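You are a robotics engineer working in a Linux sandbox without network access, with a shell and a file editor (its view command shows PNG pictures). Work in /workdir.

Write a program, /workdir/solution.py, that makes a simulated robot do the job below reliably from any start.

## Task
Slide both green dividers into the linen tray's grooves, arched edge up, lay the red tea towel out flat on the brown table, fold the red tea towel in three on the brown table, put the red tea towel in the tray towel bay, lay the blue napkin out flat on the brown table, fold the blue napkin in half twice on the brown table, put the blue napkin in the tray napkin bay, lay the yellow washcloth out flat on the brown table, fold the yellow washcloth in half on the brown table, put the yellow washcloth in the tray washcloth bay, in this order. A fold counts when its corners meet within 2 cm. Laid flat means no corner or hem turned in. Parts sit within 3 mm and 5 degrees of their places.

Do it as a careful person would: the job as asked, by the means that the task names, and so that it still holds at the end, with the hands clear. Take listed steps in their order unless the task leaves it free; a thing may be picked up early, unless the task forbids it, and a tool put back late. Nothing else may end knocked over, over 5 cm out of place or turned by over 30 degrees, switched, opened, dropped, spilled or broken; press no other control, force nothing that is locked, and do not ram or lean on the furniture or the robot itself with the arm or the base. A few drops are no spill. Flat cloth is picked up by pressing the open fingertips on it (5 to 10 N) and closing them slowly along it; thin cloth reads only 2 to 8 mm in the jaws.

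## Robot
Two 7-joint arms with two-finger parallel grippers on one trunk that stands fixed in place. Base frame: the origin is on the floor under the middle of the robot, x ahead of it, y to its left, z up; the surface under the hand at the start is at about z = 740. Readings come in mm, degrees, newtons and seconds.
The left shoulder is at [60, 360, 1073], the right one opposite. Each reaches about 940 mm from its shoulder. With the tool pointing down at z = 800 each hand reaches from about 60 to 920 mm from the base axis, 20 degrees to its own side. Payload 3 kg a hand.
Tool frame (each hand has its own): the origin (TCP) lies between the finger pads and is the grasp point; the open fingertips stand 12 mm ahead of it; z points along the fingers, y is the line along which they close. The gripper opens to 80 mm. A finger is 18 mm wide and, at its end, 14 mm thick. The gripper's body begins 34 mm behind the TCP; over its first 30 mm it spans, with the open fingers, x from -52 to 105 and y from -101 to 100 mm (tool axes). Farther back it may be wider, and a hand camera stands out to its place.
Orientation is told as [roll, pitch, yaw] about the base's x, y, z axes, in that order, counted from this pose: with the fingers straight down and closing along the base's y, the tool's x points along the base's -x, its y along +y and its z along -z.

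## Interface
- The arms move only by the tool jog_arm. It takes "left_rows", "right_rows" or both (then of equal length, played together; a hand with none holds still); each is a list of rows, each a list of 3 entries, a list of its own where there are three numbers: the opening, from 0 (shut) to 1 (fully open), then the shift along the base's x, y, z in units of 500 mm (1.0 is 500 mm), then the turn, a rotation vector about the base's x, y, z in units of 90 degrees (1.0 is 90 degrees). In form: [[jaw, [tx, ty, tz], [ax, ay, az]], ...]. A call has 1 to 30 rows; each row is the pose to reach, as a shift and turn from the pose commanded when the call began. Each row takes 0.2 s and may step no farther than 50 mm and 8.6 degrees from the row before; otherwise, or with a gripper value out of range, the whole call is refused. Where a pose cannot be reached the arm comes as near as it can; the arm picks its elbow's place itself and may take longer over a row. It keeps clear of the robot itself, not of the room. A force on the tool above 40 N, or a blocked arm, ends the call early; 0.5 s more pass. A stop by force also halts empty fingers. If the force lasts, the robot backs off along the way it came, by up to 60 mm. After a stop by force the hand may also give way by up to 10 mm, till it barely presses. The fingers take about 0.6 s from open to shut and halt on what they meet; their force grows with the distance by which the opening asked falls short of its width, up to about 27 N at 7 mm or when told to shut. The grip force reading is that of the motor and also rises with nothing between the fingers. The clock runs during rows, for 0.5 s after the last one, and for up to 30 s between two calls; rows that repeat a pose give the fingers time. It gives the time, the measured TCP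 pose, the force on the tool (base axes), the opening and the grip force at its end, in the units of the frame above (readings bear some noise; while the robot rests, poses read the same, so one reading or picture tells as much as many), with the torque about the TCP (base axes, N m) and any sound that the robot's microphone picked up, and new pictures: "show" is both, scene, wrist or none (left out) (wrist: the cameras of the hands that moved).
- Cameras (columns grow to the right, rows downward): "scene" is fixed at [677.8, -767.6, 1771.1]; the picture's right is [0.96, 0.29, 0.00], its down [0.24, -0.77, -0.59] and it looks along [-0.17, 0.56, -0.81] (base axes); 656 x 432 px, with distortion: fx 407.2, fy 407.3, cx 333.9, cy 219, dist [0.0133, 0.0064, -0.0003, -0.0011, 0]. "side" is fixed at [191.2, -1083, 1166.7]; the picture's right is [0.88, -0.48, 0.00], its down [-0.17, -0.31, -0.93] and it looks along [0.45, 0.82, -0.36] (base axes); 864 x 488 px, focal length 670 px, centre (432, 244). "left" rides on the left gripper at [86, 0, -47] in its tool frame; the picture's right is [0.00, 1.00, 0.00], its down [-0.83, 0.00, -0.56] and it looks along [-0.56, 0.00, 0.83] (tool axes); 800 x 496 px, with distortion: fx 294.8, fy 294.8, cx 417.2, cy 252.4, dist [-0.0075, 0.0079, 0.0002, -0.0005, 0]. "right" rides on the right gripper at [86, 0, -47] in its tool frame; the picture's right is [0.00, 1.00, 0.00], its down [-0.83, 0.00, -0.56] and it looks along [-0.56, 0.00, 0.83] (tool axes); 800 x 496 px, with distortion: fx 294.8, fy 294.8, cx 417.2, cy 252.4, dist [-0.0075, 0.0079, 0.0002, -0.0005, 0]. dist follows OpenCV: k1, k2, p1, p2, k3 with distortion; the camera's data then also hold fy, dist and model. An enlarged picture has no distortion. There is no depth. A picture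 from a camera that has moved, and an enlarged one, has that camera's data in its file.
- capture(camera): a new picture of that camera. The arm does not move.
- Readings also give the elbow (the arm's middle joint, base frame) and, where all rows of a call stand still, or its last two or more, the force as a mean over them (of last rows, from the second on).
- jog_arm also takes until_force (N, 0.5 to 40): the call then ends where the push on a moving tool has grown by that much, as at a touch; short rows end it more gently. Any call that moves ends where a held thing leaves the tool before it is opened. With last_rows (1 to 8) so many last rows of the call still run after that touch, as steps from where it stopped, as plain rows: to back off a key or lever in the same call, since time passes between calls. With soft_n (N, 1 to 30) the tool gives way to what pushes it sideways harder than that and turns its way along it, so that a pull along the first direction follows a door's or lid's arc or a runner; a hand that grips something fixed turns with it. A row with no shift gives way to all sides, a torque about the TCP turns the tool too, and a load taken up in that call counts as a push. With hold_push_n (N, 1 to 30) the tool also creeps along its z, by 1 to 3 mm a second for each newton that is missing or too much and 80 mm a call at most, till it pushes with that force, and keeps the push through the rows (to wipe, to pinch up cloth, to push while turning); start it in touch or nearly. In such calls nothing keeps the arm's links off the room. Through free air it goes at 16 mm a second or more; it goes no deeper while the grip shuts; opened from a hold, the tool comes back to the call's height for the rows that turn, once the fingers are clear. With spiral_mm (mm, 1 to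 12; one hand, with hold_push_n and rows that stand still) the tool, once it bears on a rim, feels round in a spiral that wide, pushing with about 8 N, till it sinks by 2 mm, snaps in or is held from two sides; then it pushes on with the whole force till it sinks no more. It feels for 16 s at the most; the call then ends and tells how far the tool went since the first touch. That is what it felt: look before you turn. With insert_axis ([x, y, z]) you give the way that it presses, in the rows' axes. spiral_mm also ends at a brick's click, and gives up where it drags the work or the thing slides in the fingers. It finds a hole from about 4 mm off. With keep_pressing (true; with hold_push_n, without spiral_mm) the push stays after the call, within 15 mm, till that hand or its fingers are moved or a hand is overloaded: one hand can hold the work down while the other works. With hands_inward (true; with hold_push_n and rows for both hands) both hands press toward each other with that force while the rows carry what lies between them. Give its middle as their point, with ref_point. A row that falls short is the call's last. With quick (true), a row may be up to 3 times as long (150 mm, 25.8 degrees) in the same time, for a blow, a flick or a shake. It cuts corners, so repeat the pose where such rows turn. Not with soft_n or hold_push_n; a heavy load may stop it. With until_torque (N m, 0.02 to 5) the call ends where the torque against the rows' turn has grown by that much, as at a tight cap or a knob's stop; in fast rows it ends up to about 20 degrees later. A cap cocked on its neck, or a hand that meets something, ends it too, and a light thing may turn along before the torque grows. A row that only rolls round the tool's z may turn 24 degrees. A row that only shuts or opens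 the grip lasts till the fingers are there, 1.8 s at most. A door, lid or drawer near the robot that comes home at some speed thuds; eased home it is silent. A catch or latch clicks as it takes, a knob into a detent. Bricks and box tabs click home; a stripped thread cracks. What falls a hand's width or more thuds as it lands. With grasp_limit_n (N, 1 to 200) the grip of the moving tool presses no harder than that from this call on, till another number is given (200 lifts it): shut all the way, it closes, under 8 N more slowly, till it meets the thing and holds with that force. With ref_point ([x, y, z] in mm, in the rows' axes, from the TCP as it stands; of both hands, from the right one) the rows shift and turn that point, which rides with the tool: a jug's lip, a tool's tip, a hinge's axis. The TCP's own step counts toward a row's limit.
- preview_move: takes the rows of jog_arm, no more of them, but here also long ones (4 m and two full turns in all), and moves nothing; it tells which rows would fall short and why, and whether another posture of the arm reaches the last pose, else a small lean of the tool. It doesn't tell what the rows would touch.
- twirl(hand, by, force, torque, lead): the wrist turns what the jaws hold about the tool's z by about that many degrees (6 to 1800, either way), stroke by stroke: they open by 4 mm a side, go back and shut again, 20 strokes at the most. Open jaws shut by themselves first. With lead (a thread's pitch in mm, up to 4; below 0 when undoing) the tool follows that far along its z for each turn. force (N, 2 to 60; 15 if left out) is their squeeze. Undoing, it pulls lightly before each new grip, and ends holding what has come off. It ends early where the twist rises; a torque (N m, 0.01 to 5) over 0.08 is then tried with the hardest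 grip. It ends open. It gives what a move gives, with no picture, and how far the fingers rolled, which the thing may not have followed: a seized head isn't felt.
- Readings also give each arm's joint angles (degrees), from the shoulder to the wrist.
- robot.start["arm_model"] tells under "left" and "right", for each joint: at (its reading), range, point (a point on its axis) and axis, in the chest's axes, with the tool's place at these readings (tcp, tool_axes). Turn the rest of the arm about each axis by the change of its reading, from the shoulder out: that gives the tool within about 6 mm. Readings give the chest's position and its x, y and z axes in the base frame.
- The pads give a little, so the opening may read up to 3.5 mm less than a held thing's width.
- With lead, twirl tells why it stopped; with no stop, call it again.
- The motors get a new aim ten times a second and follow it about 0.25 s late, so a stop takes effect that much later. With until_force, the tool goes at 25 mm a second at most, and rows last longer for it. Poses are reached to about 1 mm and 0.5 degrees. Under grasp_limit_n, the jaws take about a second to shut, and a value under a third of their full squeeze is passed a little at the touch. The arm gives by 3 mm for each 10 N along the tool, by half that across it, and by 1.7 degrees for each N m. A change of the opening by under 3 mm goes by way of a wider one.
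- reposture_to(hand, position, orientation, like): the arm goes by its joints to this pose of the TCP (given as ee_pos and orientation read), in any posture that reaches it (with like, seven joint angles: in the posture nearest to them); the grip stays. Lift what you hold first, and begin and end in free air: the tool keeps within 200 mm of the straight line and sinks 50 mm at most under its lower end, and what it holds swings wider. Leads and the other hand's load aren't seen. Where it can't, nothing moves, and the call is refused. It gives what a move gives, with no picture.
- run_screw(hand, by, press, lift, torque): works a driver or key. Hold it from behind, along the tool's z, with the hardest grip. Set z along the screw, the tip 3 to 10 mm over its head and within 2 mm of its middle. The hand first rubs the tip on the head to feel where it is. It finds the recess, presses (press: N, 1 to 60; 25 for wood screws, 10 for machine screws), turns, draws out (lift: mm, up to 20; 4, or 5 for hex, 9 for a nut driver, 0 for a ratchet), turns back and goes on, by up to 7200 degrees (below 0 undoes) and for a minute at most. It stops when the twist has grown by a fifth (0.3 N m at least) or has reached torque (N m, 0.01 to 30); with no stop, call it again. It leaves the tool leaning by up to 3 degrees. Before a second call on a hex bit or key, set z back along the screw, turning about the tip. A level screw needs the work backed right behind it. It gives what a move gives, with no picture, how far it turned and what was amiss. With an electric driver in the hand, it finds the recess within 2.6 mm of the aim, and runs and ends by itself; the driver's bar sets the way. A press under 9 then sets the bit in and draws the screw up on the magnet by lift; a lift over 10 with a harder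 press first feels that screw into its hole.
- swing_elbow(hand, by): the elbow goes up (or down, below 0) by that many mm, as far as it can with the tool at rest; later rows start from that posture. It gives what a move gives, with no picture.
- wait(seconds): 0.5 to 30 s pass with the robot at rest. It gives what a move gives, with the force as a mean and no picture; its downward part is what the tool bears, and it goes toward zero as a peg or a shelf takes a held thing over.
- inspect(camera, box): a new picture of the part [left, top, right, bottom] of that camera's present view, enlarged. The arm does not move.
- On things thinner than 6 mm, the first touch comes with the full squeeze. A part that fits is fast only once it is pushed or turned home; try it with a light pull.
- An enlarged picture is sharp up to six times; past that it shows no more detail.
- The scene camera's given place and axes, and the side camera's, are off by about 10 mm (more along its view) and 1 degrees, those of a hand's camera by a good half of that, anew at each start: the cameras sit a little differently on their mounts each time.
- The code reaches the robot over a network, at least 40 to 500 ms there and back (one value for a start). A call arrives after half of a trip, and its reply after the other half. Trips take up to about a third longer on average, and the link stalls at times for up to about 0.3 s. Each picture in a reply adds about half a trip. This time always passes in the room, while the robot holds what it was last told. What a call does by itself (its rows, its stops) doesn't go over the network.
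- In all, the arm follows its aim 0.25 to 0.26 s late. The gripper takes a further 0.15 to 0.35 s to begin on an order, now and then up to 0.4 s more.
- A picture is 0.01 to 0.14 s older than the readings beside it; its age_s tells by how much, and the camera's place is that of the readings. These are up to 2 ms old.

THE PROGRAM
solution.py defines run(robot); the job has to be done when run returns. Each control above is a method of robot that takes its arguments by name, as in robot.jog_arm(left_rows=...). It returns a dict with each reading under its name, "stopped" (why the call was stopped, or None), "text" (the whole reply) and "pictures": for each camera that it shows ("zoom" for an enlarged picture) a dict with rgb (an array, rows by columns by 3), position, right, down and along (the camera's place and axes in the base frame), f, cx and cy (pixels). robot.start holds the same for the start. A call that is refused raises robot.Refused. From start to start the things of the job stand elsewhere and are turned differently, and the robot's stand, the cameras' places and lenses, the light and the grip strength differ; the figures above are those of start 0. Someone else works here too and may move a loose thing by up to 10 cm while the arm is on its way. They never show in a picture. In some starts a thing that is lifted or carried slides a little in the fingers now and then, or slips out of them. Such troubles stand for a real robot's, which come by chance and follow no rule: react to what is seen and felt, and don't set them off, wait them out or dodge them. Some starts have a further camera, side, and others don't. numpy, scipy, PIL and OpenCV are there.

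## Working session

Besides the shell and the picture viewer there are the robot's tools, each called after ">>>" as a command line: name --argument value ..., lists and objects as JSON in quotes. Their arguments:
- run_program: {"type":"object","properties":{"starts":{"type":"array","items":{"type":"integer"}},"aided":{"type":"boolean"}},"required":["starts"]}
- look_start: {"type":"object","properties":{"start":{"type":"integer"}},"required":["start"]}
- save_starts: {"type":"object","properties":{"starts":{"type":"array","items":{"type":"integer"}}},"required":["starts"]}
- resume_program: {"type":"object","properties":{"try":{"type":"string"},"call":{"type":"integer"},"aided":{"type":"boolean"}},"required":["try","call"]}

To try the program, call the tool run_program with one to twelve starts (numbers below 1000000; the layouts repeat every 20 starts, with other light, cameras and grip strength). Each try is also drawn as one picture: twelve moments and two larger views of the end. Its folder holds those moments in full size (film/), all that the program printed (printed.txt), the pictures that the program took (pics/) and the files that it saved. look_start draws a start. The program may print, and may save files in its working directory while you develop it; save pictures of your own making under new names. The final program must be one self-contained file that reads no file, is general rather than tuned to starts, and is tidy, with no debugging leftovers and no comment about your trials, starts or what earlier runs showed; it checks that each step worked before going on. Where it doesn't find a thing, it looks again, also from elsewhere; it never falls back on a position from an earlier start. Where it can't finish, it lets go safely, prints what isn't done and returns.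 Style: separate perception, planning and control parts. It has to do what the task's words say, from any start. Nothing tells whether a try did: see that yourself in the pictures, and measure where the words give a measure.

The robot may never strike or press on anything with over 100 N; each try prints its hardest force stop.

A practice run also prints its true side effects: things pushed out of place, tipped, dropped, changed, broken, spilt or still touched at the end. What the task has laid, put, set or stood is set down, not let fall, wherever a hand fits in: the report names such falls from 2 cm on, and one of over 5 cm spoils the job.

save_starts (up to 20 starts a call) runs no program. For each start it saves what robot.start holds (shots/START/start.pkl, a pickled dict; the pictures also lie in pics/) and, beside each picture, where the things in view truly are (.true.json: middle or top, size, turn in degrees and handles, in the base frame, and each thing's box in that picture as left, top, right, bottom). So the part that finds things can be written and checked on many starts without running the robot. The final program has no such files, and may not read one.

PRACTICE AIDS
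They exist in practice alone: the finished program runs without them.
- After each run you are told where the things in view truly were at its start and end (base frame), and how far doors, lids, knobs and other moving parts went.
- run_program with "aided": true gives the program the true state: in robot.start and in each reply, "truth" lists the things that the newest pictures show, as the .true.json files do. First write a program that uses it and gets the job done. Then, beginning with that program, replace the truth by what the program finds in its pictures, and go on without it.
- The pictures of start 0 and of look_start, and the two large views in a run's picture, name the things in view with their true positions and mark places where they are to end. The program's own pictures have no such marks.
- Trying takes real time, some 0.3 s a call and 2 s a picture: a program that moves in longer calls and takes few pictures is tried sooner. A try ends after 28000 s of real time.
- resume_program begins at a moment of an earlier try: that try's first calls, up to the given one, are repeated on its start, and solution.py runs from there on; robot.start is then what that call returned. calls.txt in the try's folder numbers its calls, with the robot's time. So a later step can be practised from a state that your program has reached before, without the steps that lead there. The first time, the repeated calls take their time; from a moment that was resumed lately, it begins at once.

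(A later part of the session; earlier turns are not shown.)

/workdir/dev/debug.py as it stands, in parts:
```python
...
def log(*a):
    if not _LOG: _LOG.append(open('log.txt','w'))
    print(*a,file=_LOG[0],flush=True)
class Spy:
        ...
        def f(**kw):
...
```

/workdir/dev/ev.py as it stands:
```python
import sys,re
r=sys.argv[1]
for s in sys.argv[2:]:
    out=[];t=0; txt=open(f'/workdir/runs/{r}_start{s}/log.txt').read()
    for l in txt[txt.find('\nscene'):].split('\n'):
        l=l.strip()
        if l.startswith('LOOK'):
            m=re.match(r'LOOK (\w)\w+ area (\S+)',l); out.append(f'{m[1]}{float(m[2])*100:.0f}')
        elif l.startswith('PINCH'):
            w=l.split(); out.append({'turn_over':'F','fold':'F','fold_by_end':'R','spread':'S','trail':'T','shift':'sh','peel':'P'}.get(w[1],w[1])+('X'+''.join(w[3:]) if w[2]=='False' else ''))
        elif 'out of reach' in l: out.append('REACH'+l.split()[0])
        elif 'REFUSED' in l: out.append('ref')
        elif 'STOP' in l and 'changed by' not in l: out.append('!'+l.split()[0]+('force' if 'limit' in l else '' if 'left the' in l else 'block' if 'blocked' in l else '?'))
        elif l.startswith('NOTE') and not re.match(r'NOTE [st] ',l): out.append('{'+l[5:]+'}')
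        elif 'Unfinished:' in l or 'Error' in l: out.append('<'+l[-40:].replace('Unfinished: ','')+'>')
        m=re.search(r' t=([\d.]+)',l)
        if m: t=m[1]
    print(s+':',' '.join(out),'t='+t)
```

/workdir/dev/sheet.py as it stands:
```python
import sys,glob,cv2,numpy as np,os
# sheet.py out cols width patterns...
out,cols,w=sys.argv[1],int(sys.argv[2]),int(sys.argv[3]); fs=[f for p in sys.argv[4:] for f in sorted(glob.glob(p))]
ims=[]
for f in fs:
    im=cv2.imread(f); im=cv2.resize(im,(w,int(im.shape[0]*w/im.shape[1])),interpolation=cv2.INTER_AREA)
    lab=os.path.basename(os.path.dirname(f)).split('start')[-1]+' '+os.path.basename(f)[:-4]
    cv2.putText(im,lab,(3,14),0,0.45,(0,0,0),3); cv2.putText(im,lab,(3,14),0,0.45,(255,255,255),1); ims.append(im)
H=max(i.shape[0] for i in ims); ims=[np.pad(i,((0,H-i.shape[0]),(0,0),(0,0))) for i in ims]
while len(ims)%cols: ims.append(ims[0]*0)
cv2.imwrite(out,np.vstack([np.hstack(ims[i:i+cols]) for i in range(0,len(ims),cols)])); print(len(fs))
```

>>> run_program --starts '[0,1,2,3,4,5,6,7,8,9,10,11]' --aided true

```text
start 0: the program ran to its end; ended at 734 s after 307 calls; force stops 1, the hardest at 40 N; side effects: none; picture: runs/017_start0/film.png
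truly, at the start (base frame, mm): tray divider middle [779.0, -143.0, 771.0], turned 1.0 degrees; tray divider middle [827.0, -142.0, 771.0], turned 1.0 degrees; red tea towel middle [449.0, 341.0, 761.0]; brown table top [655.0, -60.0, 740.0], turned 90.0 degrees; tray towel bay top [434.0, -480.0, 748.0], turned 90.0 degrees; blue napkin middle [675.0, 374.0, 756.0]; tray napkin bay top [625.0, -480.0, 748.0], turned 90.0 degrees; yellow washcloth middle [716.0, 123.0, 758.0]; tray washcloth bay top [817.0, -480.0, 748.0], turned 90.0 degrees; slotted rest middle [803.0, -142.0, 750.0], turned -89.0 degrees; linen tray middle [625.0, -480.0, 762.0], turned 0.0 degrees
truly, at the end (base frame, mm): tray divider middle [724.0, -481.0, 774.0], turned 0.0 degrees; tray divider middle [527.0, -481.0, 774.0], turned 0.0 degrees; red tea towel middle [476.0, -472.0, 765.0]; brown table top [655.0, -60.0, 740.0], turned 90.0 degrees; tray towel bay top [434.0, -480.0, 748.0], turned 90.0 degrees; blue napkin middle [588.0, -454.0, 780.0]; tray napkin bay top [625.0, -480.0, 748.0], turned 90.0 degrees; yellow washcloth middle [448.0, 500.0, 761.0]; tray washcloth bay top [817.0, -480.0, 748.0], turned 90.0 degrees; linen tray middle [625.0, -480.0, 762.0], turned 0.0 degrees

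start 1: the program ran to its end; ended at 776 s after 293 calls; force stops 1, the hardest at 40 N; side effects: none; picture: runs/017_start1/film.png
truly, at the start (base frame, mm): tray divider middle [652.0, -155.0, 771.0], turned 9.0 degrees; tray divider middle [699.0, -147.0, 771.0], turned 9.0 degrees; red tea towel middle [449.0, 341.0, 761.0]; brown table top [655.0, -60.0, 740.0], turned 90.0 degrees; tray towel bay top [434.0, -480.0, 748.0], turned 90.0 degrees; blue napkin middle [675.0, 374.0, 756.0]; tray napkin bay top [625.0, -480.0, 748.0], turned 90.0 degrees; yellow washcloth middle [716.0, 123.0, 758.0]; tray washcloth bay top [817.0, -480.0, 748.0], turned 90.0 degrees; slotted rest middle [675.0, -151.0, 750.0], turned -81.0 degrees; linen tray middle [625.0, -480.0, 762.0], turned 0.0 degrees
truly, at the end (base frame, mm): tray divider middle [724.0, -479.0, 774.0], turned 0.0 degrees; tray divider middle [528.0, -479.0, 774.0], turned 0.0 degrees; red tea towel middle [516.0, 128.0, 744.0]; brown table top [655.0, -60.0, 740.0], turned 90.0 degrees; tray towel bay top [434.0, -480.0, 748.0], turned 90.0 degrees; blue napkin middle [718.0, 519.0, 757.0]; tray napkin bay top [625.0, -480.0, 748.0], turned 90.0 degrees; yellow washcloth middle [481.0, 247.0, 750.0]; tray washcloth bay top [817.0, -480.0, 748.0], turned 90.0 degrees; slotted rest middle [676.0, -151.0, 750.0], turned -81.0 degrees

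start 2: the program ran to its end; ended at 878 s after 357 calls; force stops 4, the hardest at 40 N; side effects: none; picture: runs/017_start2/film.png
truly, at the start (base frame, mm): tray divider middle [682.0, -152.0, 771.0], turned 24.0 degrees; tray divider middle [726.0, -133.0, 771.0], turned 24.0 degrees; red tea towel middle [449.0, 341.0, 761.0]; brown table top [655.0, -60.0, 740.0], turned 90.0 degrees; tray towel bay top [434.0, -480.0, 748.0], turned 90.0 degrees; blue napkin middle [675.0, 374.0, 756.0]; tray napkin bay top [625.0, -480.0, 748.0], turned 90.0 degrees; yellow washcloth middle [716.0, 123.0, 758.0]; tray washcloth bay top [817.0, -480.0, 748.0], turned 90.0 degrees; slotted rest middle [704.0, -142.0, 750.0], turned -66.0 degrees; linen tray middle [625.0, -480.0, 762.0], turned 0.0 degrees
truly, at the end (base frame, mm): tray divider middle [724.0, -479.0, 774.0], turned 0.0 degrees; tray divider middle [527.0, -481.0, 774.0], turned 0.0 degrees; red tea towel middle [426.0, -502.0, 759.0]; brown table top [655.0, -60.0, 740.0], turned 90.0 degrees; tray towel bay top [434.0, -480.0, 748.0], turned 90.0 degrees; blue napkin middle [609.0, -463.0, 757.0]; tray napkin bay top [625.0, -480.0, 748.0], turned 90.0 degrees; yellow washcloth middle [452.0, 492.0, 762.0]; tray washcloth bay top [817.0, -480.0, 748.0], turned 90.0 degrees; linen tray middle [625.0, -480.0, 762.0], turned 0.0 degrees; slotted rest middle [701.0, -144.0, 750.0], turned -65.0 degrees

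start 3: the program ran to its end; ended at 770 s after 285 calls; force stops 0; side effects: none; picture: runs/017_start3/film.png
truly, at the start (base frame, mm): tray divider middle [644.0, -118.0, 771.0], turned 0.0 degrees; tray divider middle [692.0, -118.0, 771.0], turned 0.0 degrees; red tea towel middle [449.0, 340.0, 761.0]; brown table top [655.0, -60.0, 740.0], turned 90.0 degrees; tray towel bay top [434.0, -480.0, 748.0], turned 90.0 degrees; blue napkin middle [675.0, 374.0, 756.0]; tray napkin bay top [625.0, -480.0, 748.0], turned 90.0 degrees; yellow washcloth middle [716.0, 122.0, 758.0]; tray washcloth bay top [817.0, -480.0, 748.0], turned 90.0 degrees; slotted rest middle [668.0, -118.0, 750.0], turned -90.0 degrees; linen tray middle [625.0, -480.0, 762.0], turned 0.0 degrees
truly, at the end (base frame, mm): tray divider middle [724.0, -480.0, 774.0], turned 0.0 degrees; tray divider middle [528.0, -481.0, 774.0], turned 0.0 degrees; red tea towel middle [432.0, -499.0, 759.0]; brown table top [655.0, -60.0, 740.0], turned 90.0 degrees; tray towel bay top [434.0, -480.0, 748.0], turned 90.0 degrees; blue napkin middle [531.0, 165.0, 742.0]; tray napkin bay top [625.0, -480.0, 748.0], turned 90.0 degrees; yellow washcloth middle [408.0, 468.0, 761.0]; tray washcloth bay top [817.0, -480.0, 748.0], turned 90.0 degrees; slotted rest middle [668.0, -118.0, 750.0], turned -90.0 degrees

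start 4: the program ran to its end; ended at 735 s after 259 calls; force stops 1, the hardest at 40 N; side effects: none; picture: runs/017_start4/film.png
truly, at the start (base frame, mm): tray divider middle [728.0, -74.0, 771.0], turned -1.0 degrees; tray divider middle [776.0, -75.0, 771.0], turned -1.0 degrees; red tea towel middle [399.0, 390.0, 761.0]; brown table top [605.0, -10.0, 740.0], turned 90.0 degrees; tray towel bay top [384.0, -430.0, 748.0], turned 90.0 degrees; blue napkin middle [625.0, 424.0, 756.0]; tray napkin bay top [575.0, -430.0, 748.0], turned 90.0 degrees; yellow washcloth middle [666.0, 172.0, 758.0]; tray washcloth bay top [767.0, -430.0, 748.0], turned 90.0 degrees; linen tray middle [575.0, -430.0, 762.0], turned 0.0 degrees; slotted rest middle [752.0, -75.0, 750.0], turned -91.0 degrees
truly, at the end (base frame, mm): tray divider middle [673.0, -431.0, 774.0], turned 0.0 degrees; tray divider middle [477.0, -431.0, 774.0], turned 0.0 degrees; red tea towel middle [388.0, -433.0, 752.0]; brown table top [605.0, -10.0, 740.0], turned 90.0 degrees; tray towel bay top [383.0, -430.0, 748.0], turned 90.0 degrees; blue napkin middle [666.0, 562.0, 758.0]; tray napkin bay top [575.0, -430.0, 748.0], turned 90.0 degrees; yellow washcloth middle [388.0, 527.0, 762.0]; tray washcloth bay top [766.0, -430.0, 748.0], turned 90.0 degrees; linen tray middle [575.0, -430.0, 762.0], turned 0.0 degrees

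start 5: the program ran to its end; ended at 766 s after 310 calls; force stops 0; side effects: none; picture: runs/017_start5/film.png
truly, at the start (base frame, mm): tray divider middle [786.0, -131.0, 771.0], turned 2.0 degrees; tray divider middle [834.0, -129.0, 771.0], turned 2.0 degrees; red tea towel middle [449.0, 340.0, 761.0]; brown table top [655.0, -60.0, 740.0], turned 90.0 degrees; tray towel bay top [434.0, -480.0, 748.0], turned 90.0 degrees; blue napkin middle [675.0, 374.0, 756.0]; tray napkin bay top [625.0, -480.0, 748.0], turned 90.0 degrees; yellow washcloth middle [716.0, 122.0, 758.0]; tray washcloth bay top [817.0, -480.0, 748.0], turned 90.0 degrees; linen tray middle [625.0, -480.0, 762.0], turned 0.0 degrees; slotted rest middle [810.0, -130.0, 750.0], turned -88.0 degrees
truly, at the end (base frame, mm): tray divider middle [724.0, -481.0, 774.0], turned 0.0 degrees; tray divider middle [528.0, -481.0, 774.0], turned 0.0 degrees; red tea towel middle [456.0, 497.0, 759.0]; brown table top [655.0, -60.0, 740.0], turned 90.0 degrees; tray towel bay top [434.0, -480.0, 748.0], turned 90.0 degrees; blue napkin middle [616.0, -485.0, 755.0]; tray napkin bay top [625.0, -480.0, 748.0], turned 90.0 degrees; yellow washcloth middle [441.0, 97.0, 749.0]; tray washcloth bay top [817.0, -481.0, 748.0], turned 90.0 degrees; linen tray middle [625.0, -480.0, 762.0], turned 0.0 degrees

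start 6: the program ran to its end; ended at 764 s after 305 calls; force stops 0; side effects: none; picture: runs/017_start6/film.png
truly, at the start (base frame, mm): tray divider middle [775.0, -142.0, 771.0], turned 16.0 degrees; tray divider middle [821.0, -129.0, 771.0], turned 16.0 degrees; red tea towel middle [449.0, 341.0, 761.0]; brown table top [655.0, -60.0, 740.0], turned 90.0 degrees; tray towel bay top [434.0, -480.0, 748.0], turned 90.0 degrees; blue napkin middle [675.0, 374.0, 756.0]; tray napkin bay top [625.0, -480.0, 748.0], turned 90.0 degrees; yellow washcloth middle [716.0, 123.0, 758.0]; tray washcloth bay top [817.0, -480.0, 748.0], turned 90.0 degrees; slotted rest middle [798.0, -136.0, 750.0], turned -74.0 degrees; linen tray middle [625.0, -480.0, 762.0], turned 0.0 degrees
truly, at the end (base frame, mm): tray divider middle [724.0, -480.0, 774.0], turned 0.0 degrees; tray divider middle [528.0, -481.0, 774.0], turned 0.0 degrees; red tea towel middle [449.0, 491.0, 759.0]; brown table top [655.0, -60.0, 740.0], turned 90.0 degrees; tray towel bay top [434.0, -480.0, 748.0], turned 90.0 degrees; blue napkin middle [608.0, -465.0, 763.0]; tray napkin bay top [625.0, -480.0, 748.0], turned 90.0 degrees; yellow washcloth middle [514.0, 125.0, 743.0]; tray washcloth bay top [817.0, -480.0, 748.0], turned 90.0 degrees

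start 7: the program ran to its end; ended at 707 s after 301 calls; force stops 0; side effects: none; picture: runs/017_start7/film.png
truly, at the start (base frame, mm): tray divider middle [790.0, -138.0, 771.0], turned 7.0 degrees; tray divider middle [838.0, -132.0, 771.0], turned 7.0 degrees; red tea towel middle [449.0, 341.0, 761.0]; brown table top [655.0, -60.0, 740.0], turned 90.0 degrees; tray towel bay top [434.0, -480.0, 748.0], turned 90.0 degrees; blue napkin middle [675.0, 374.0, 756.0]; tray napkin bay top [625.0, -480.0, 748.0], turned 90.0 degrees; yellow washcloth middle [716.0, 123.0, 758.0]; tray washcloth bay top [817.0, -480.0, 748.0], turned 90.0 degrees; linen tray middle [625.0, -480.0, 762.0], turned 0.0 degrees; slotted rest middle [814.0, -135.0, 750.0], turned -83.0 degrees
truly, at the end (base frame, mm): tray divider middle [735.0, -480.0, 774.0], turned 0.0 degrees; tray divider middle [540.0, -479.0, 774.0], turned 0.0 degrees; red tea towel middle [442.0, 439.0, 760.0]; brown table top [655.0, -60.0, 740.0], turned 90.0 degrees; tray towel bay top [446.0, -480.0, 748.0], turned 90.0 degrees; blue napkin middle [642.0, -477.0, 753.0]; tray napkin bay top [638.0, -480.0, 748.0], turned 90.0 degrees; yellow washcloth middle [818.0, -487.0, 755.0]; tray washcloth bay top [829.0, -479.0, 748.0], turned 90.0 degrees; linen tray middle [638.0, -480.0, 762.0], turned 0.0 degrees; slotted rest middle [818.0, -134.0, 750.0], turned -83.0 degrees

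start 8: the program ran to its end; ended at 794 s after 311 calls; force stops 0; side effects: none; picture: runs/017_start8/film.png
truly, at the start (base frame, mm): tray divider middle [615.0, -160.0, 771.0], turned 20.0 degrees; tray divider middle [661.0, -144.0, 771.0], turned 20.0 degrees; red tea towel middle [449.0, 340.0, 761.0]; brown table top [655.0, -60.0, 740.0], turned 90.0 degrees; tray towel bay top [434.0, -480.0, 748.0], turned 90.0 degrees; blue napkin middle [675.0, 374.0, 756.0]; tray napkin bay top [625.0, -480.0, 748.0], turned 90.0 degrees; yellow washcloth middle [716.0, 122.0, 758.0]; tray washcloth bay top [817.0, -480.0, 748.0], turned 90.0 degrees; slotted rest middle [638.0, -152.0, 750.0], turned -70.0 degrees; linen tray middle [625.0, -480.0, 762.0], turned 0.0 degrees
truly, at the end (base frame, mm): tray divider middle [724.0, -481.0, 774.0], turned 0.0 degrees; tray divider middle [528.0, -481.0, 774.0], turned 0.0 degrees; red tea towel middle [563.0, 124.0, 742.0]; brown table top [655.0, -60.0, 740.0], turned 90.0 degrees; tray towel bay top [434.0, -480.0, 748.0], turned 90.0 degrees; blue napkin middle [616.0, -474.0, 755.0]; tray napkin bay top [625.0, -480.0, 748.0], turned 90.0 degrees; yellow washcloth middle [727.0, 480.0, 762.0]; tray washcloth bay top [817.0, -480.0, 748.0], turned 90.0 degrees; slotted rest middle [634.0, -153.0, 750.0], turned -70.0 degrees

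start 9: the program ran to its end; ended at 777 s after 299 calls; force stops 0; side effects: none; picture: runs/017_start9/film.png
truly, at the start (base frame, mm): tray divider middle [700.0, -126.0, 771.0], turned -20.0 degrees; tray divider middle [745.0, -143.0, 771.0], turned -20.0 degrees; red tea towel middle [449.0, 341.0, 761.0]; brown table top [655.0, -60.0, 740.0], turned 90.0 degrees; tray towel bay top [434.0, -480.0, 748.0], turned 90.0 degrees; blue napkin middle [675.0, 374.0, 756.0]; tray napkin bay top [625.0, -480.0, 748.0], turned 90.0 degrees; yellow washcloth middle [716.0, 123.0, 758.0]; tray washcloth bay top [817.0, -480.0, 748.0], turned 90.0 degrees; slotted rest middle [722.0, -135.0, 750.0], turned -110.0 degrees
truly, at the end (base frame, mm): tray divider middle [723.0, -480.0, 774.0], turned 0.0 degrees; tray divider middle [527.0, -481.0, 774.0], turned 0.0 degrees; red tea towel middle [463.0, 494.0, 759.0]; brown table top [655.0, -60.0, 740.0], turned 90.0 degrees; tray towel bay top [434.0, -480.0, 748.0], turned 90.0 degrees; blue napkin middle [457.0, 173.0, 745.0]; tray napkin bay top [625.0, -480.0, 748.0], turned 90.0 degrees; yellow washcloth middle [809.0, -503.0, 761.0]; tray washcloth bay top [817.0, -480.0, 748.0], turned 90.0 degrees; slotted rest middle [719.0, -134.0, 750.0], turned -110.0 degrees

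start 10: the program ran to its end; ended at 836 s after 342 calls; force stops 3, the hardest at 40 N; side effects: none; picture: runs/017_start10/film.png
truly, at the start (base frame, mm): tray divider middle [765.0, -152.0, 771.0], turned -9.0 degrees; tray divider middle [812.0, -159.0, 771.0], turned -9.0 degrees; red tea towel middle [449.0, 340.0, 761.0]; brown table top [655.0, -60.0, 740.0], turned 90.0 degrees; tray towel bay top [434.0, -480.0, 748.0], turned 90.0 degrees; blue napkin middle [675.0, 374.0, 756.0]; tray napkin bay top [625.0, -480.0, 748.0], turned 90.0 degrees; yellow washcloth middle [716.0, 122.0, 758.0]; tray washcloth bay top [817.0, -480.0, 748.0], turned 90.0 degrees; linen tray middle [625.0, -480.0, 762.0], turned 0.0 degrees; slotted rest middle [789.0, -156.0, 750.0], turned -99.0 degrees
truly, at the end (base frame, mm): tray divider middle [710.0, -479.0, 774.0], turned 0.0 degrees; tray divider middle [514.0, -477.0, 774.0], turned 0.0 degrees; red tea towel middle [467.0, 455.0, 759.0]; brown table top [655.0, -60.0, 740.0], turned 90.0 degrees; tray towel bay top [421.0, -478.0, 748.0], turned 90.0 degrees; blue napkin middle [618.0, -471.0, 753.0]; tray napkin bay top [612.0, -478.0, 748.0], turned 90.0 degrees; yellow washcloth middle [811.0, -473.0, 755.0]; tray washcloth bay top [804.0, -478.0, 748.0], turned 90.0 degrees; linen tray middle [612.0, -478.0, 762.0], turned 0.0 degrees

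start 11: the program ran to its end; ended at 770 s after 320 calls; force stops 2, the hardest at 40 N; side effects: none; picture: runs/017_start11/film.png
truly, at the start (base frame, mm): tray divider middle [762.0, -142.0, 771.0], turned 16.0 degrees; tray divider middle [808.0, -129.0, 771.0], turned 16.0 degrees; red tea towel middle [449.0, 341.0, 761.0]; brown table top [655.0, -60.0, 740.0], turned 90.0 degrees; tray towel bay top [434.0, -480.0, 748.0], turned 90.0 degrees; blue napkin middle [675.0, 374.0, 756.0]; tray napkin bay top [625.0, -480.0, 748.0], turned 90.0 degrees; yellow washcloth middle [716.0, 123.0, 758.0]; tray washcloth bay top [817.0, -480.0, 748.0], turned 90.0 degrees; slotted rest middle [785.0, -136.0, 750.0], turned -74.0 degrees; linen tray middle [625.0, -480.0, 762.0], turned 0.0 degrees
truly, at the end (base frame, mm): tray divider middle [724.0, -481.0, 774.0], turned 0.0 degrees; tray divider middle [528.0, -480.0, 774.0], turned 0.0 degrees; red tea towel middle [457.0, -478.0, 754.0]; brown table top [655.0, -60.0, 740.0], turned 90.0 degrees; tray towel bay top [434.0, -480.0, 748.0], turned 90.0 degrees; blue napkin middle [526.0, 156.0, 742.0]; tray napkin bay top [625.0, -480.0, 748.0], turned 90.0 degrees; yellow washcloth middle [819.0, -468.0, 755.0]; tray washcloth bay top [817.0, -480.0, 748.0], turned 90.0 degrees
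```

```bash
cd /workdir; python3 dev/ev.py 017 0 1 2 3 4 5 6 7 8 9 10 11; python3 dev/sheet.py v/a.png 5 330 'runs/017_start*/b*.jpg'
```

```text
0: b39 sh r20 T y42 sh r42 S r60 S r101 {FLAT} F {hang [2.6, 2.6]} {laid [2.6, 2.5]} r34 {262 137 260 134 c2 F1} stow {hang [10.1, 9.3]} {down [6.8, 9.3]} b19 T b36 ref S b66 S b101 {FLAT} F {hang [2.2, 1.9]} {laid [2.2, 2.0]} b52 {148 299 148 292 c7 F1} fold_m {M3 [2.7, 2.6]} b52 {151 298 146 286 c10 M3} ![252]force R {hang [2.7, 2.5]} {laid [2.7, 2.5]} b24 {154 130 156 130 c13 R} stow {hang [2.6]} {down [2.6]} t=733.5
1: b39 sh r20 T y41 sh r34 S r60 S r99 S r100 S r96 S r89 S r96 S r89 S r95 S r96 S r96 T r45 ![256]force S r58 ref S r64 ![288] SX[6.7,0.0] <time> t=775.5
2: b38 sh r20 T y40 sh r49 S r99 SX[2.7,0.1] r97 S r95 S r98 {FLAT} F {hang [2.4, 2.8]} {laid [2.4, 2.8]} r34 {260 140 255 138 c4 F1} stow {hang [3.4]} {down [3.4]} b18 T b41 ![212]force TX[0.0] b40 T b49 S b77 ref ![251]force ![252]force ![253]force S b98 {FLAT} F {hang [2.3, 2.3]} {laid [2.1, 2.3]} b52 {149 290 145 297 c5 F1} fold_m {MS [4.6, 1.6]} b49 {148 292 140 271 c12 MS} R {hang [2.6, 1.7]} {laid [2.6, 1.7]} b26 {156 152 150 127 c12 R} stow {hang [3.4]} {down [3.2]} t=877.4
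3: b39 sh r20 T y41 sh r46 S r55 S r99 {FLAT} F {hang [1.8, 2.8]} {laid [1.8, 2.8]} r33 {267 134 258 130 c10 F1} stow {hang [11.4]} {down [11.4]} b22 T ![176] b22 T b34 T b28 S b50 S b97 S b98 S b99 S <time> t=769.6
4: b39 sh r20 T y41 sh r40 S r56 S r96 S r23 ![149]force TXNone r24 T r28 S r63 ref S r98 S r100 {FLAT} F {hang [2.7, 2.4]} {laid [2.6, 2.4]} r35 {261 133 256 151 c4 F1} ![237] stow {hang [3.9, 7.4]} {down [3.9, 7.4]} t=733.9
5: r20 sh b39 T y41 sh b51 S b55 ref S b96 S b97 S b97 {FLAT} F {hang [2.0, 2.1]} {laid [2.0, 2.1]} b52 {147 296 148 298 c4 F1} fold_m {MS [2.8, 2.3]} b48 {142 278 145 278 c4 MS} R {hang [10.2, 2.1]} {laid [10.1, 2.1]} b26 {159 157 150 131 c6 R} ![239] stow {hang [4.2]} {down [4.2]} y31 T y42 T y45 T y43 T <time> t=765.8
6: r20 sh b40 T y42 sh b34 SX[2.1,0.0] b34 TX[0.0] b34 T b32 T b41 S b63 S b99 {FLAT} F {hang [1.8, 2.2]} {laid [1.8, 2.2]} b53 {146 307 146 298 c9 F1} fold_m {M3 [2.4, 1.9]} b52 {146 301 152 291 c16 M3} R {hang [2.3, 2.9]} {laid [2.3, 2.9]} b30 {200 70 185 217 c41 R} ![229] stow {hang [4.3]} {down [4.3]} y29 T y44 T y55 S y55 S <time> t=763.7
7: r20 sh b39 T y41 sh b36 S b78 S b101 {FLAT} F {hang [2.0, 2.0]} {laid [2.0, 2.0]} b53 {150 306 145 298 c6 F1} fold_m {M8 [2.5, 2.7]} b52 {146 300 146 288 c7 M8} R {hang [3.5, 1.9]} {laid [3.5, 1.9]} b32 {153 189 168 152 c19 R} stow {hang [3.9]} {down [3.7]} y28 T ![212] y43 T y69 S y102 {FLAT} F {hang [4.7, 5.4]} {laid [4.6, 5.4]} y55 {262 138 264 140 c5 F1} ![269] ![270] ![271] stow {hang [6.9]} {down [6.9]} t=707.2
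8: r20 sh b38 T y41 sh b35 S b40 S b83 S b100 {FLAT} F {hang [1.6, 2.3]} {laid [1.6, 2.3]} b52 {147 295 146 298 c2 F1} R {hang [2.3, 1.9]} {laid [2.3, 1.9]} b29 {171 139 155 163 c14 R} stow {hang [2.7]} {down [2.7]} r17 T r48 S r56 SX[0.1,2.6] r55 S r75 S r98 S r98 S <time> t=794.0
9: b39 sh r20 sh y41 TX[0.0] y43 T y45 S y77 S y103 {FLAT} F {hang [4.1, 2.4]} ![147] y51 {267 111 283 138 c9 F1} ![159] F {hang [3.9, 3.8]} {laid [3.9, 4.0]} y72 {275 168 269 194 c18 F1} stow {hang [4.3]} {down [4.4]} b25 T b38 T b37 S b41 S b62 ref S b64 S b68 S <time> t=777.3
10: b39 sh r20 sh y41 TX[0.0] y43 TX[0.0] y44 T y46 S ![127] y58 ref S y102 {FLAT} F {hang [4.4, 4.3]} {laid [4.4, 4.3]} y54 {272 133 275 132 c5 F1} stow {hang [10.3]} {down [10.3]} b18 T b50 ref ![208]force ![209]force ![210]force ![211] S b90 S b91 S b87 S b102 {FLAT} F {hang [2.3, 2.3]} {laid [2.3, 2.3]} b53 {149 293 149 300 c8 F1} fold_m {M3 [4.4, 10.1]} {hang [4.1, 9.9]} {laid [4.1, 10.0]} b30 {146 158 176 168 c23 M3} stow {hang [3.2]} {down [3.2]} t=835.3
11: r20 sh b39 ![83] sh y41 TX[0.0] y43 T y67 S y103 {FLAT} F {hang [4.6, 4.1]} {laid [4.6, 4.1]} y55 {273 135 274 132 c6 F1} ![151] stow {hang [8.4]} {down [8.3]} r20 T r40 ref S r55 S r100 S r100 {FLAT} F {hang [2.5, 2.5]} {laid [2.5, 2.5]} r34 {261 135 258 135 c4 F1} stow {hang [6.2, 4.0]} {down [6.2, 4.0]} b19 T b53 ![282]force ![283]force S b98 S <time> t=770.4
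16
```

View /workdir/v/a.png

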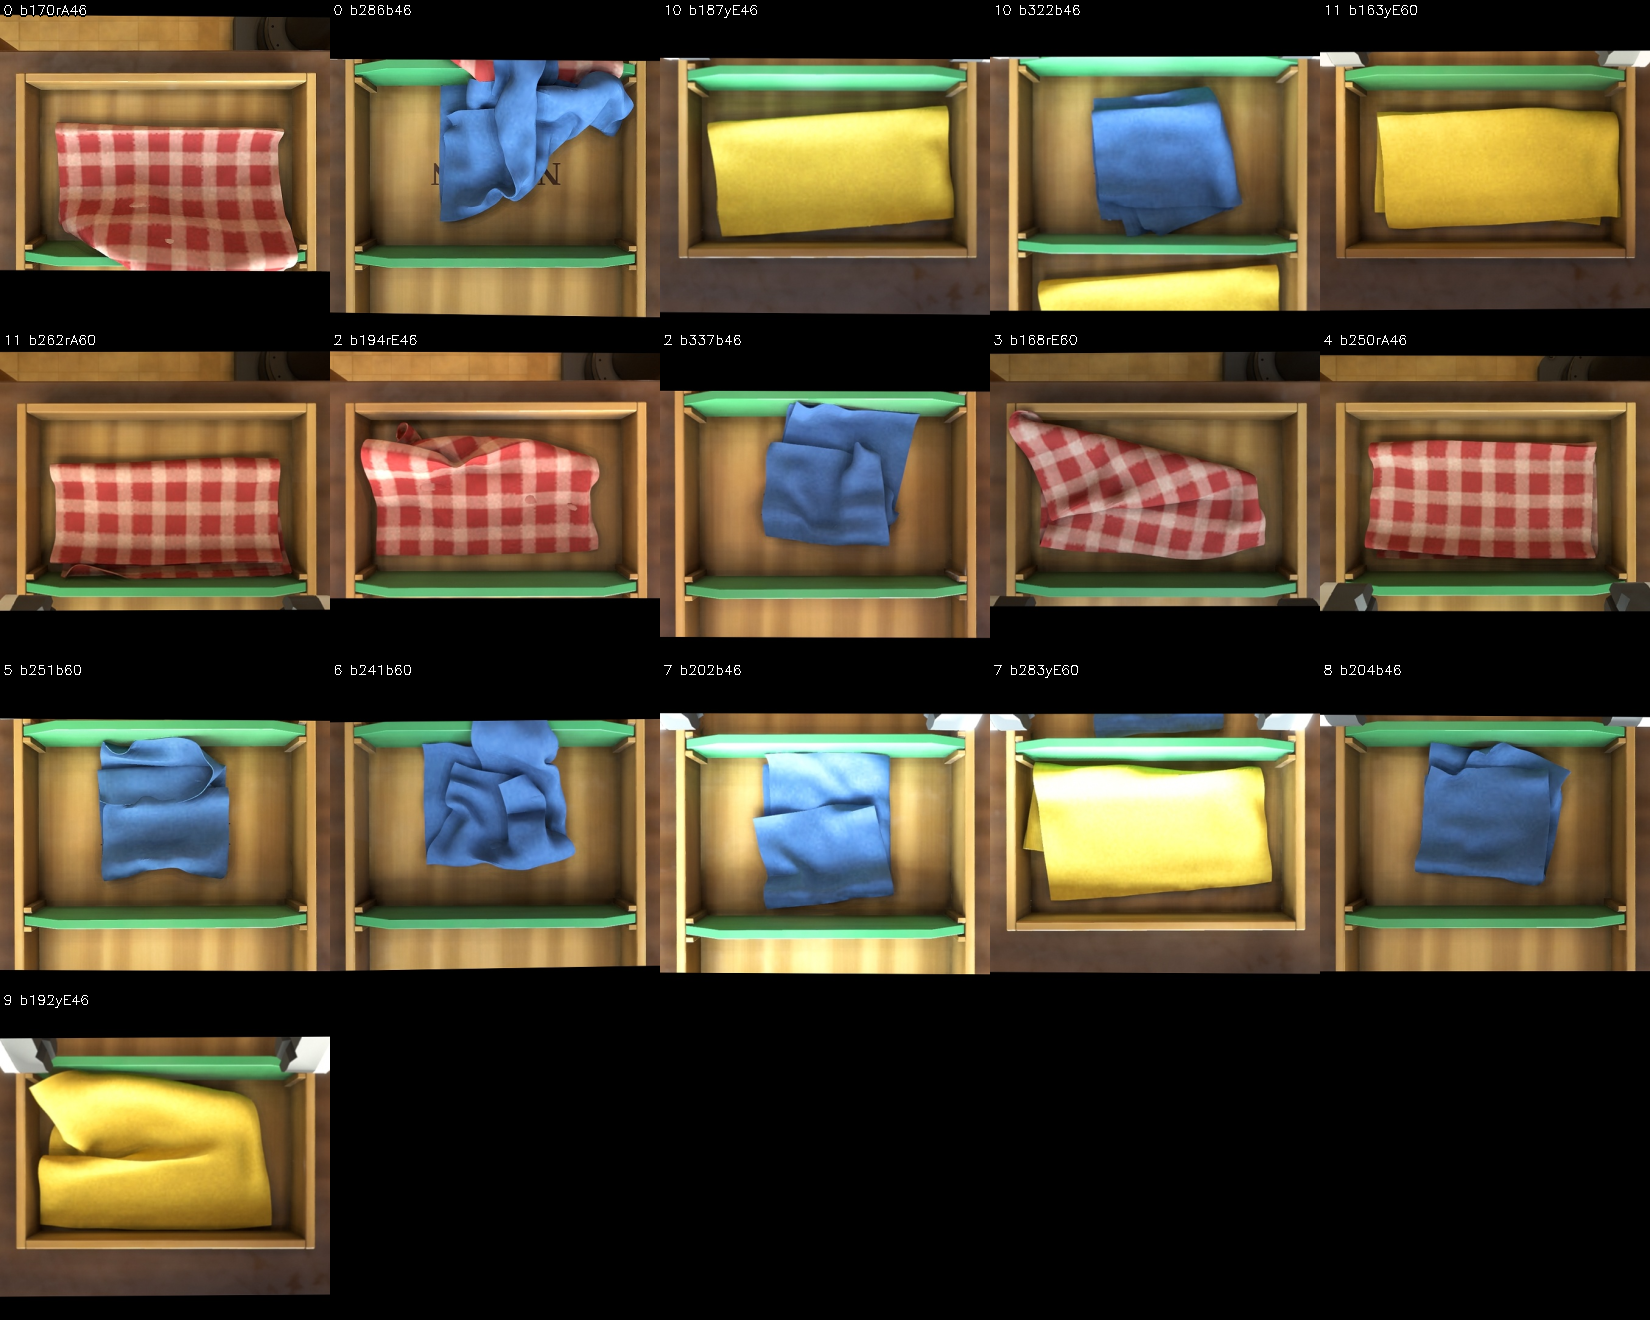

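```bash
cd /workdir && cat > dev/cl.py <<'E'
import sys,re,glob
# cl.py run colour tag : overhead + close looks after a fold
r,col,tag=sys.argv[1:4]
for s in sys.argv[4:] or range(12):
    d=f'/workdir/runs/{r}_start{s}'; n=0; c=None
    for l in open(d+'/log.txt'):
        m=re.match(r'\[(\d+)\]',l)
        if m: n=int(m[1])
        m=re.match(r'   LOOK (\w)',l)
        if m: c=m[1]; o=f'{d}/o{n:03d}{c}.jpg'
        m=re.match(r'NOTE \d+ \d+ \d+ \d+ c\d+ (\S+)',l)
        if m and c in col and m[1] in tag.split(','):
            fs=[f for f in sorted(glob.glob(f'{d}/c*_{m[1]}_*.jpg')) if 0<int(f.split('/')[-1][1:4])-n<10]
            if fs: print(*([] if 'x' in col else [o]),*(fs*2)[:2])
E
python3 dev/sheet.py v/a.png 3 560 $(python3 dev/cl.py 017 r F1 | cut -d' ' -f1-3)
```

```text
15
```

View /workdir/v/a.png

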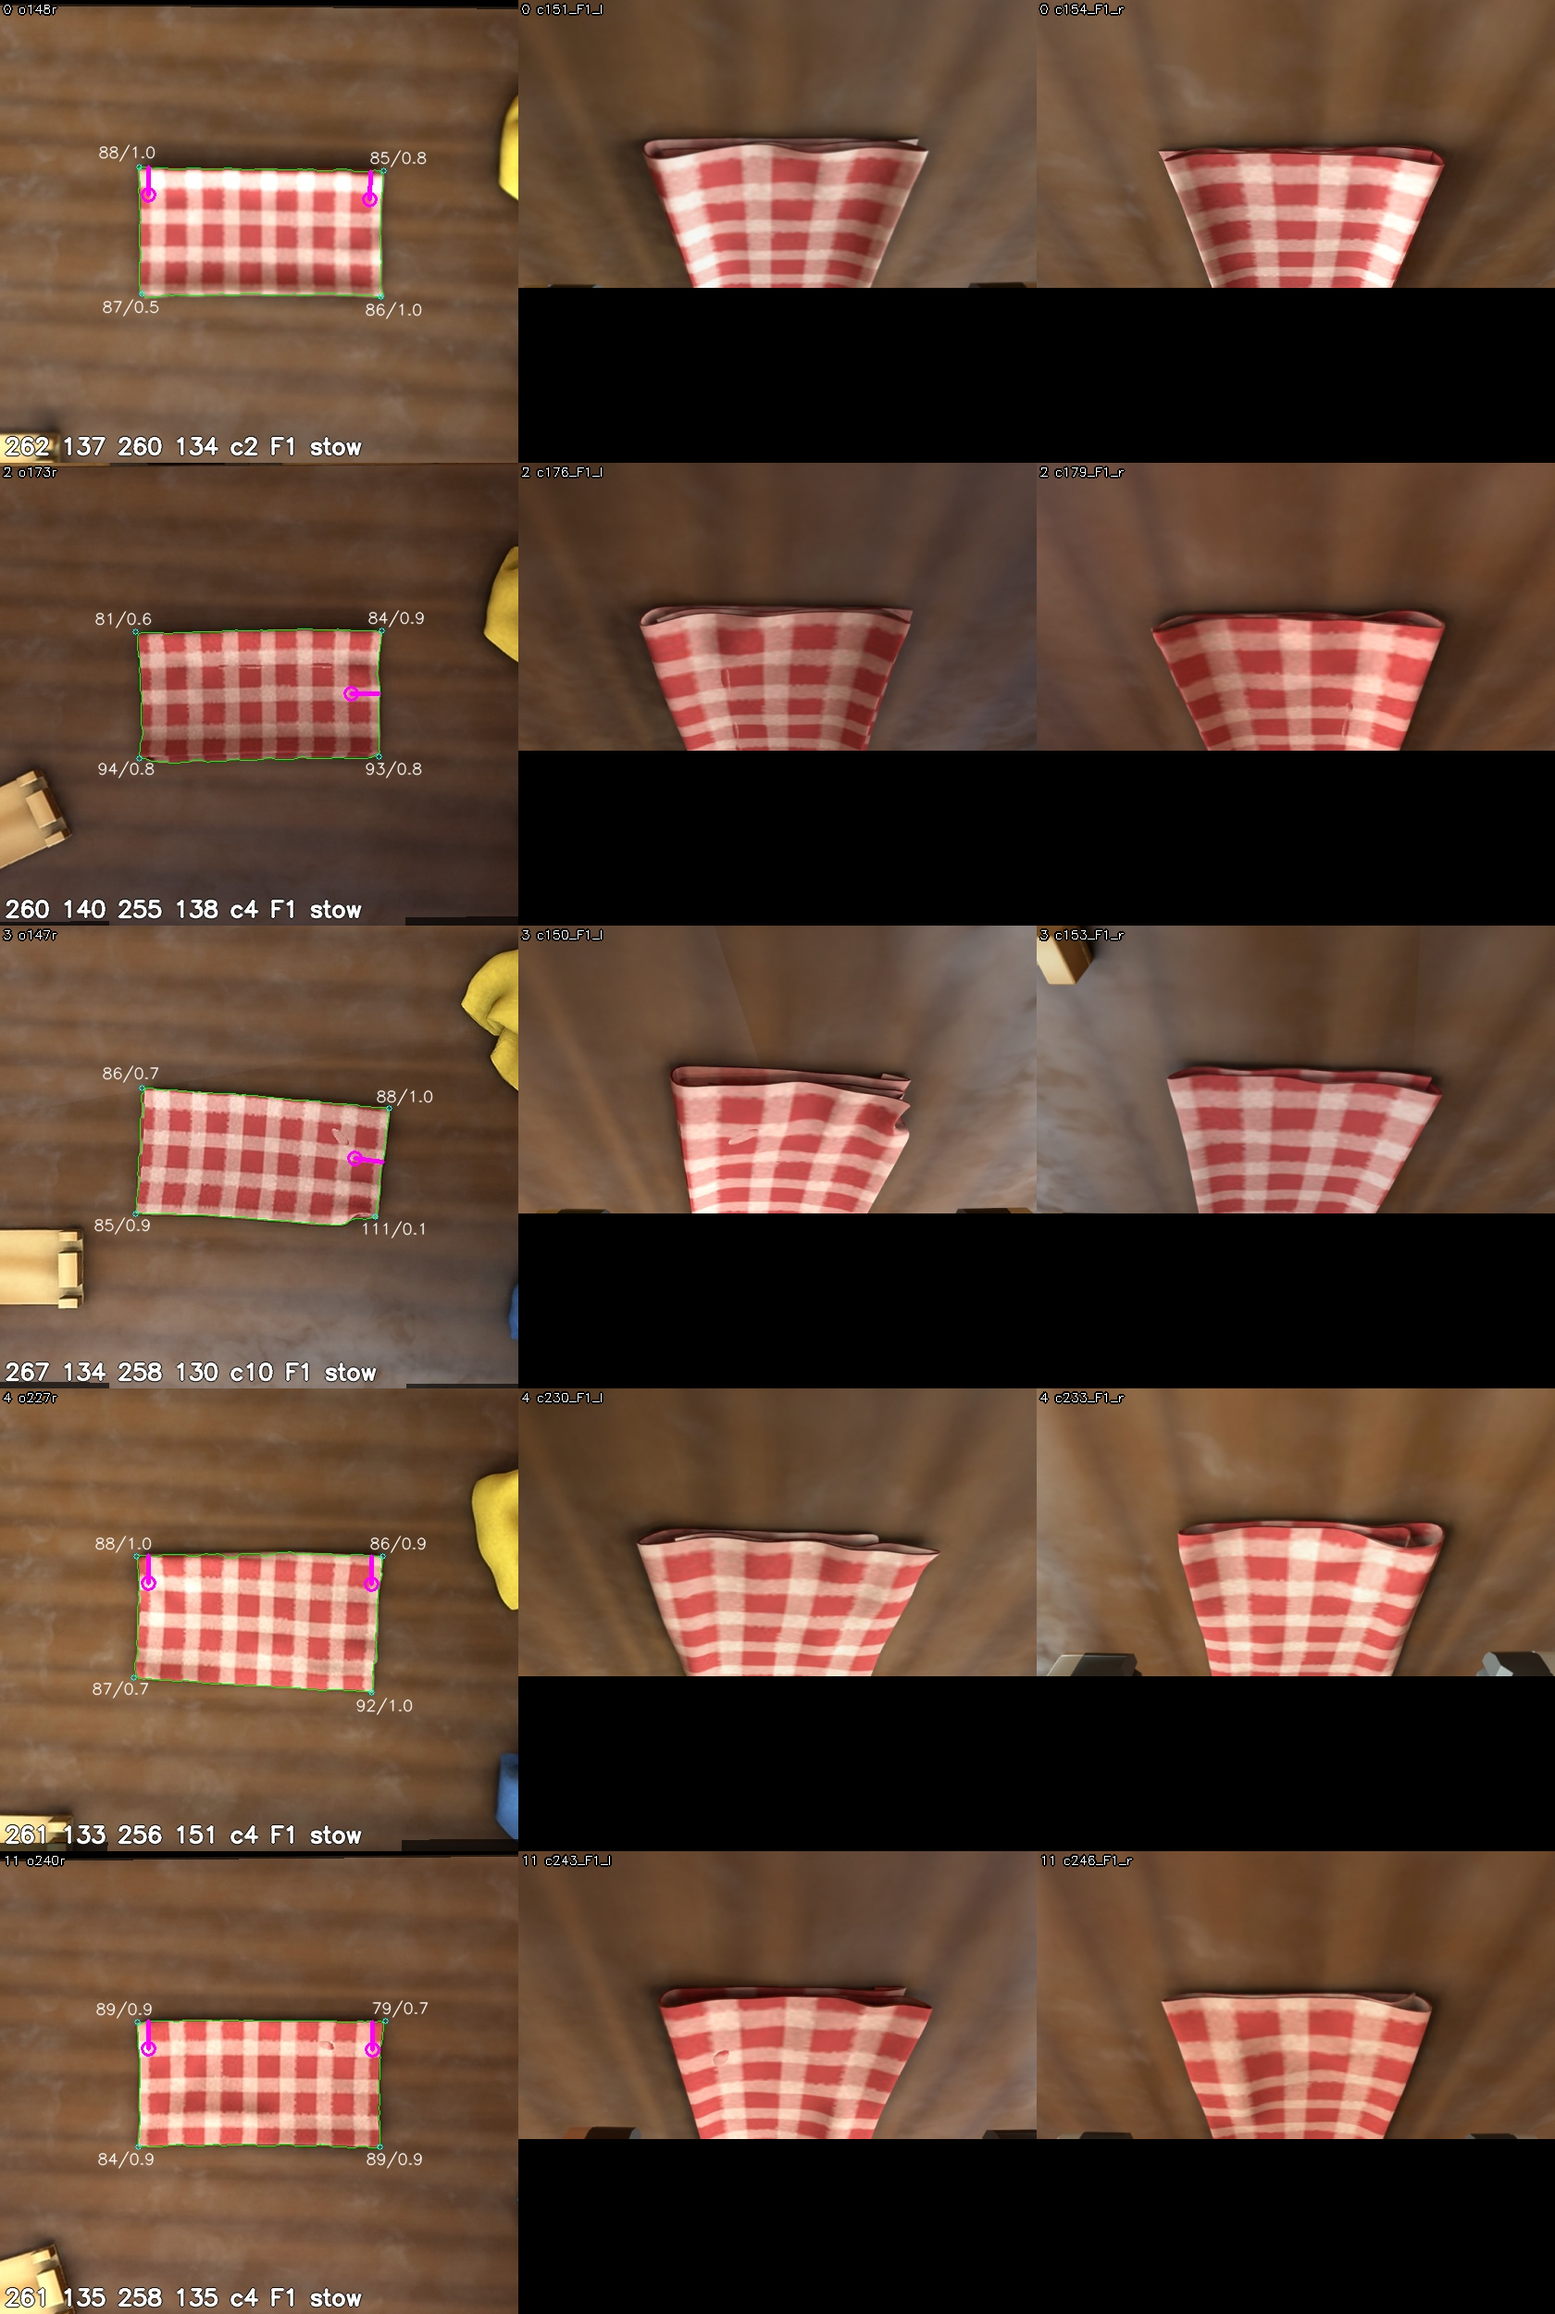

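```bash
cd /workdir && cat > dev/band.py <<'E'
import sys,cv2,numpy as np,os
# band.py out cols x0 x1 y0 y1 scale files
out,cols,x0,x1,y0,y1,k=sys.argv[1],*map(int,sys.argv[2:7]),float(sys.argv[7]); ims=[]
for f in sys.argv[8:]:
    im=cv2.resize(cv2.imread(f)[y0:y1,x0:x1],None,fx=k,fy=k,interpolation=cv2.INTER_CUBIC)
    im=(255*(im/255.)**0.75).astype(np.uint8)
    cv2.putText(im,f.split('start')[-1][:-4],(3,14),0,0.5,(255,255,255),1); ims.append(im)
while len(ims)%cols: ims.append(ims[0]*0)
cv2.imwrite(out,np.vstack([np.hstack(ims[i:i+cols]) for i in range(0,len(ims),cols)]))
E
python3 dev/band.py v/a.png 2 140 600 160 290 1.7 $(python3 dev/cl.py 017 rx F1); python3 dev/sheet.py v/b.png 4 400 'runs/017_start[0234]/f1[34]*_dra*' 'runs/017_start[02]/s1[34]*_drape*'
```

```text
10
```

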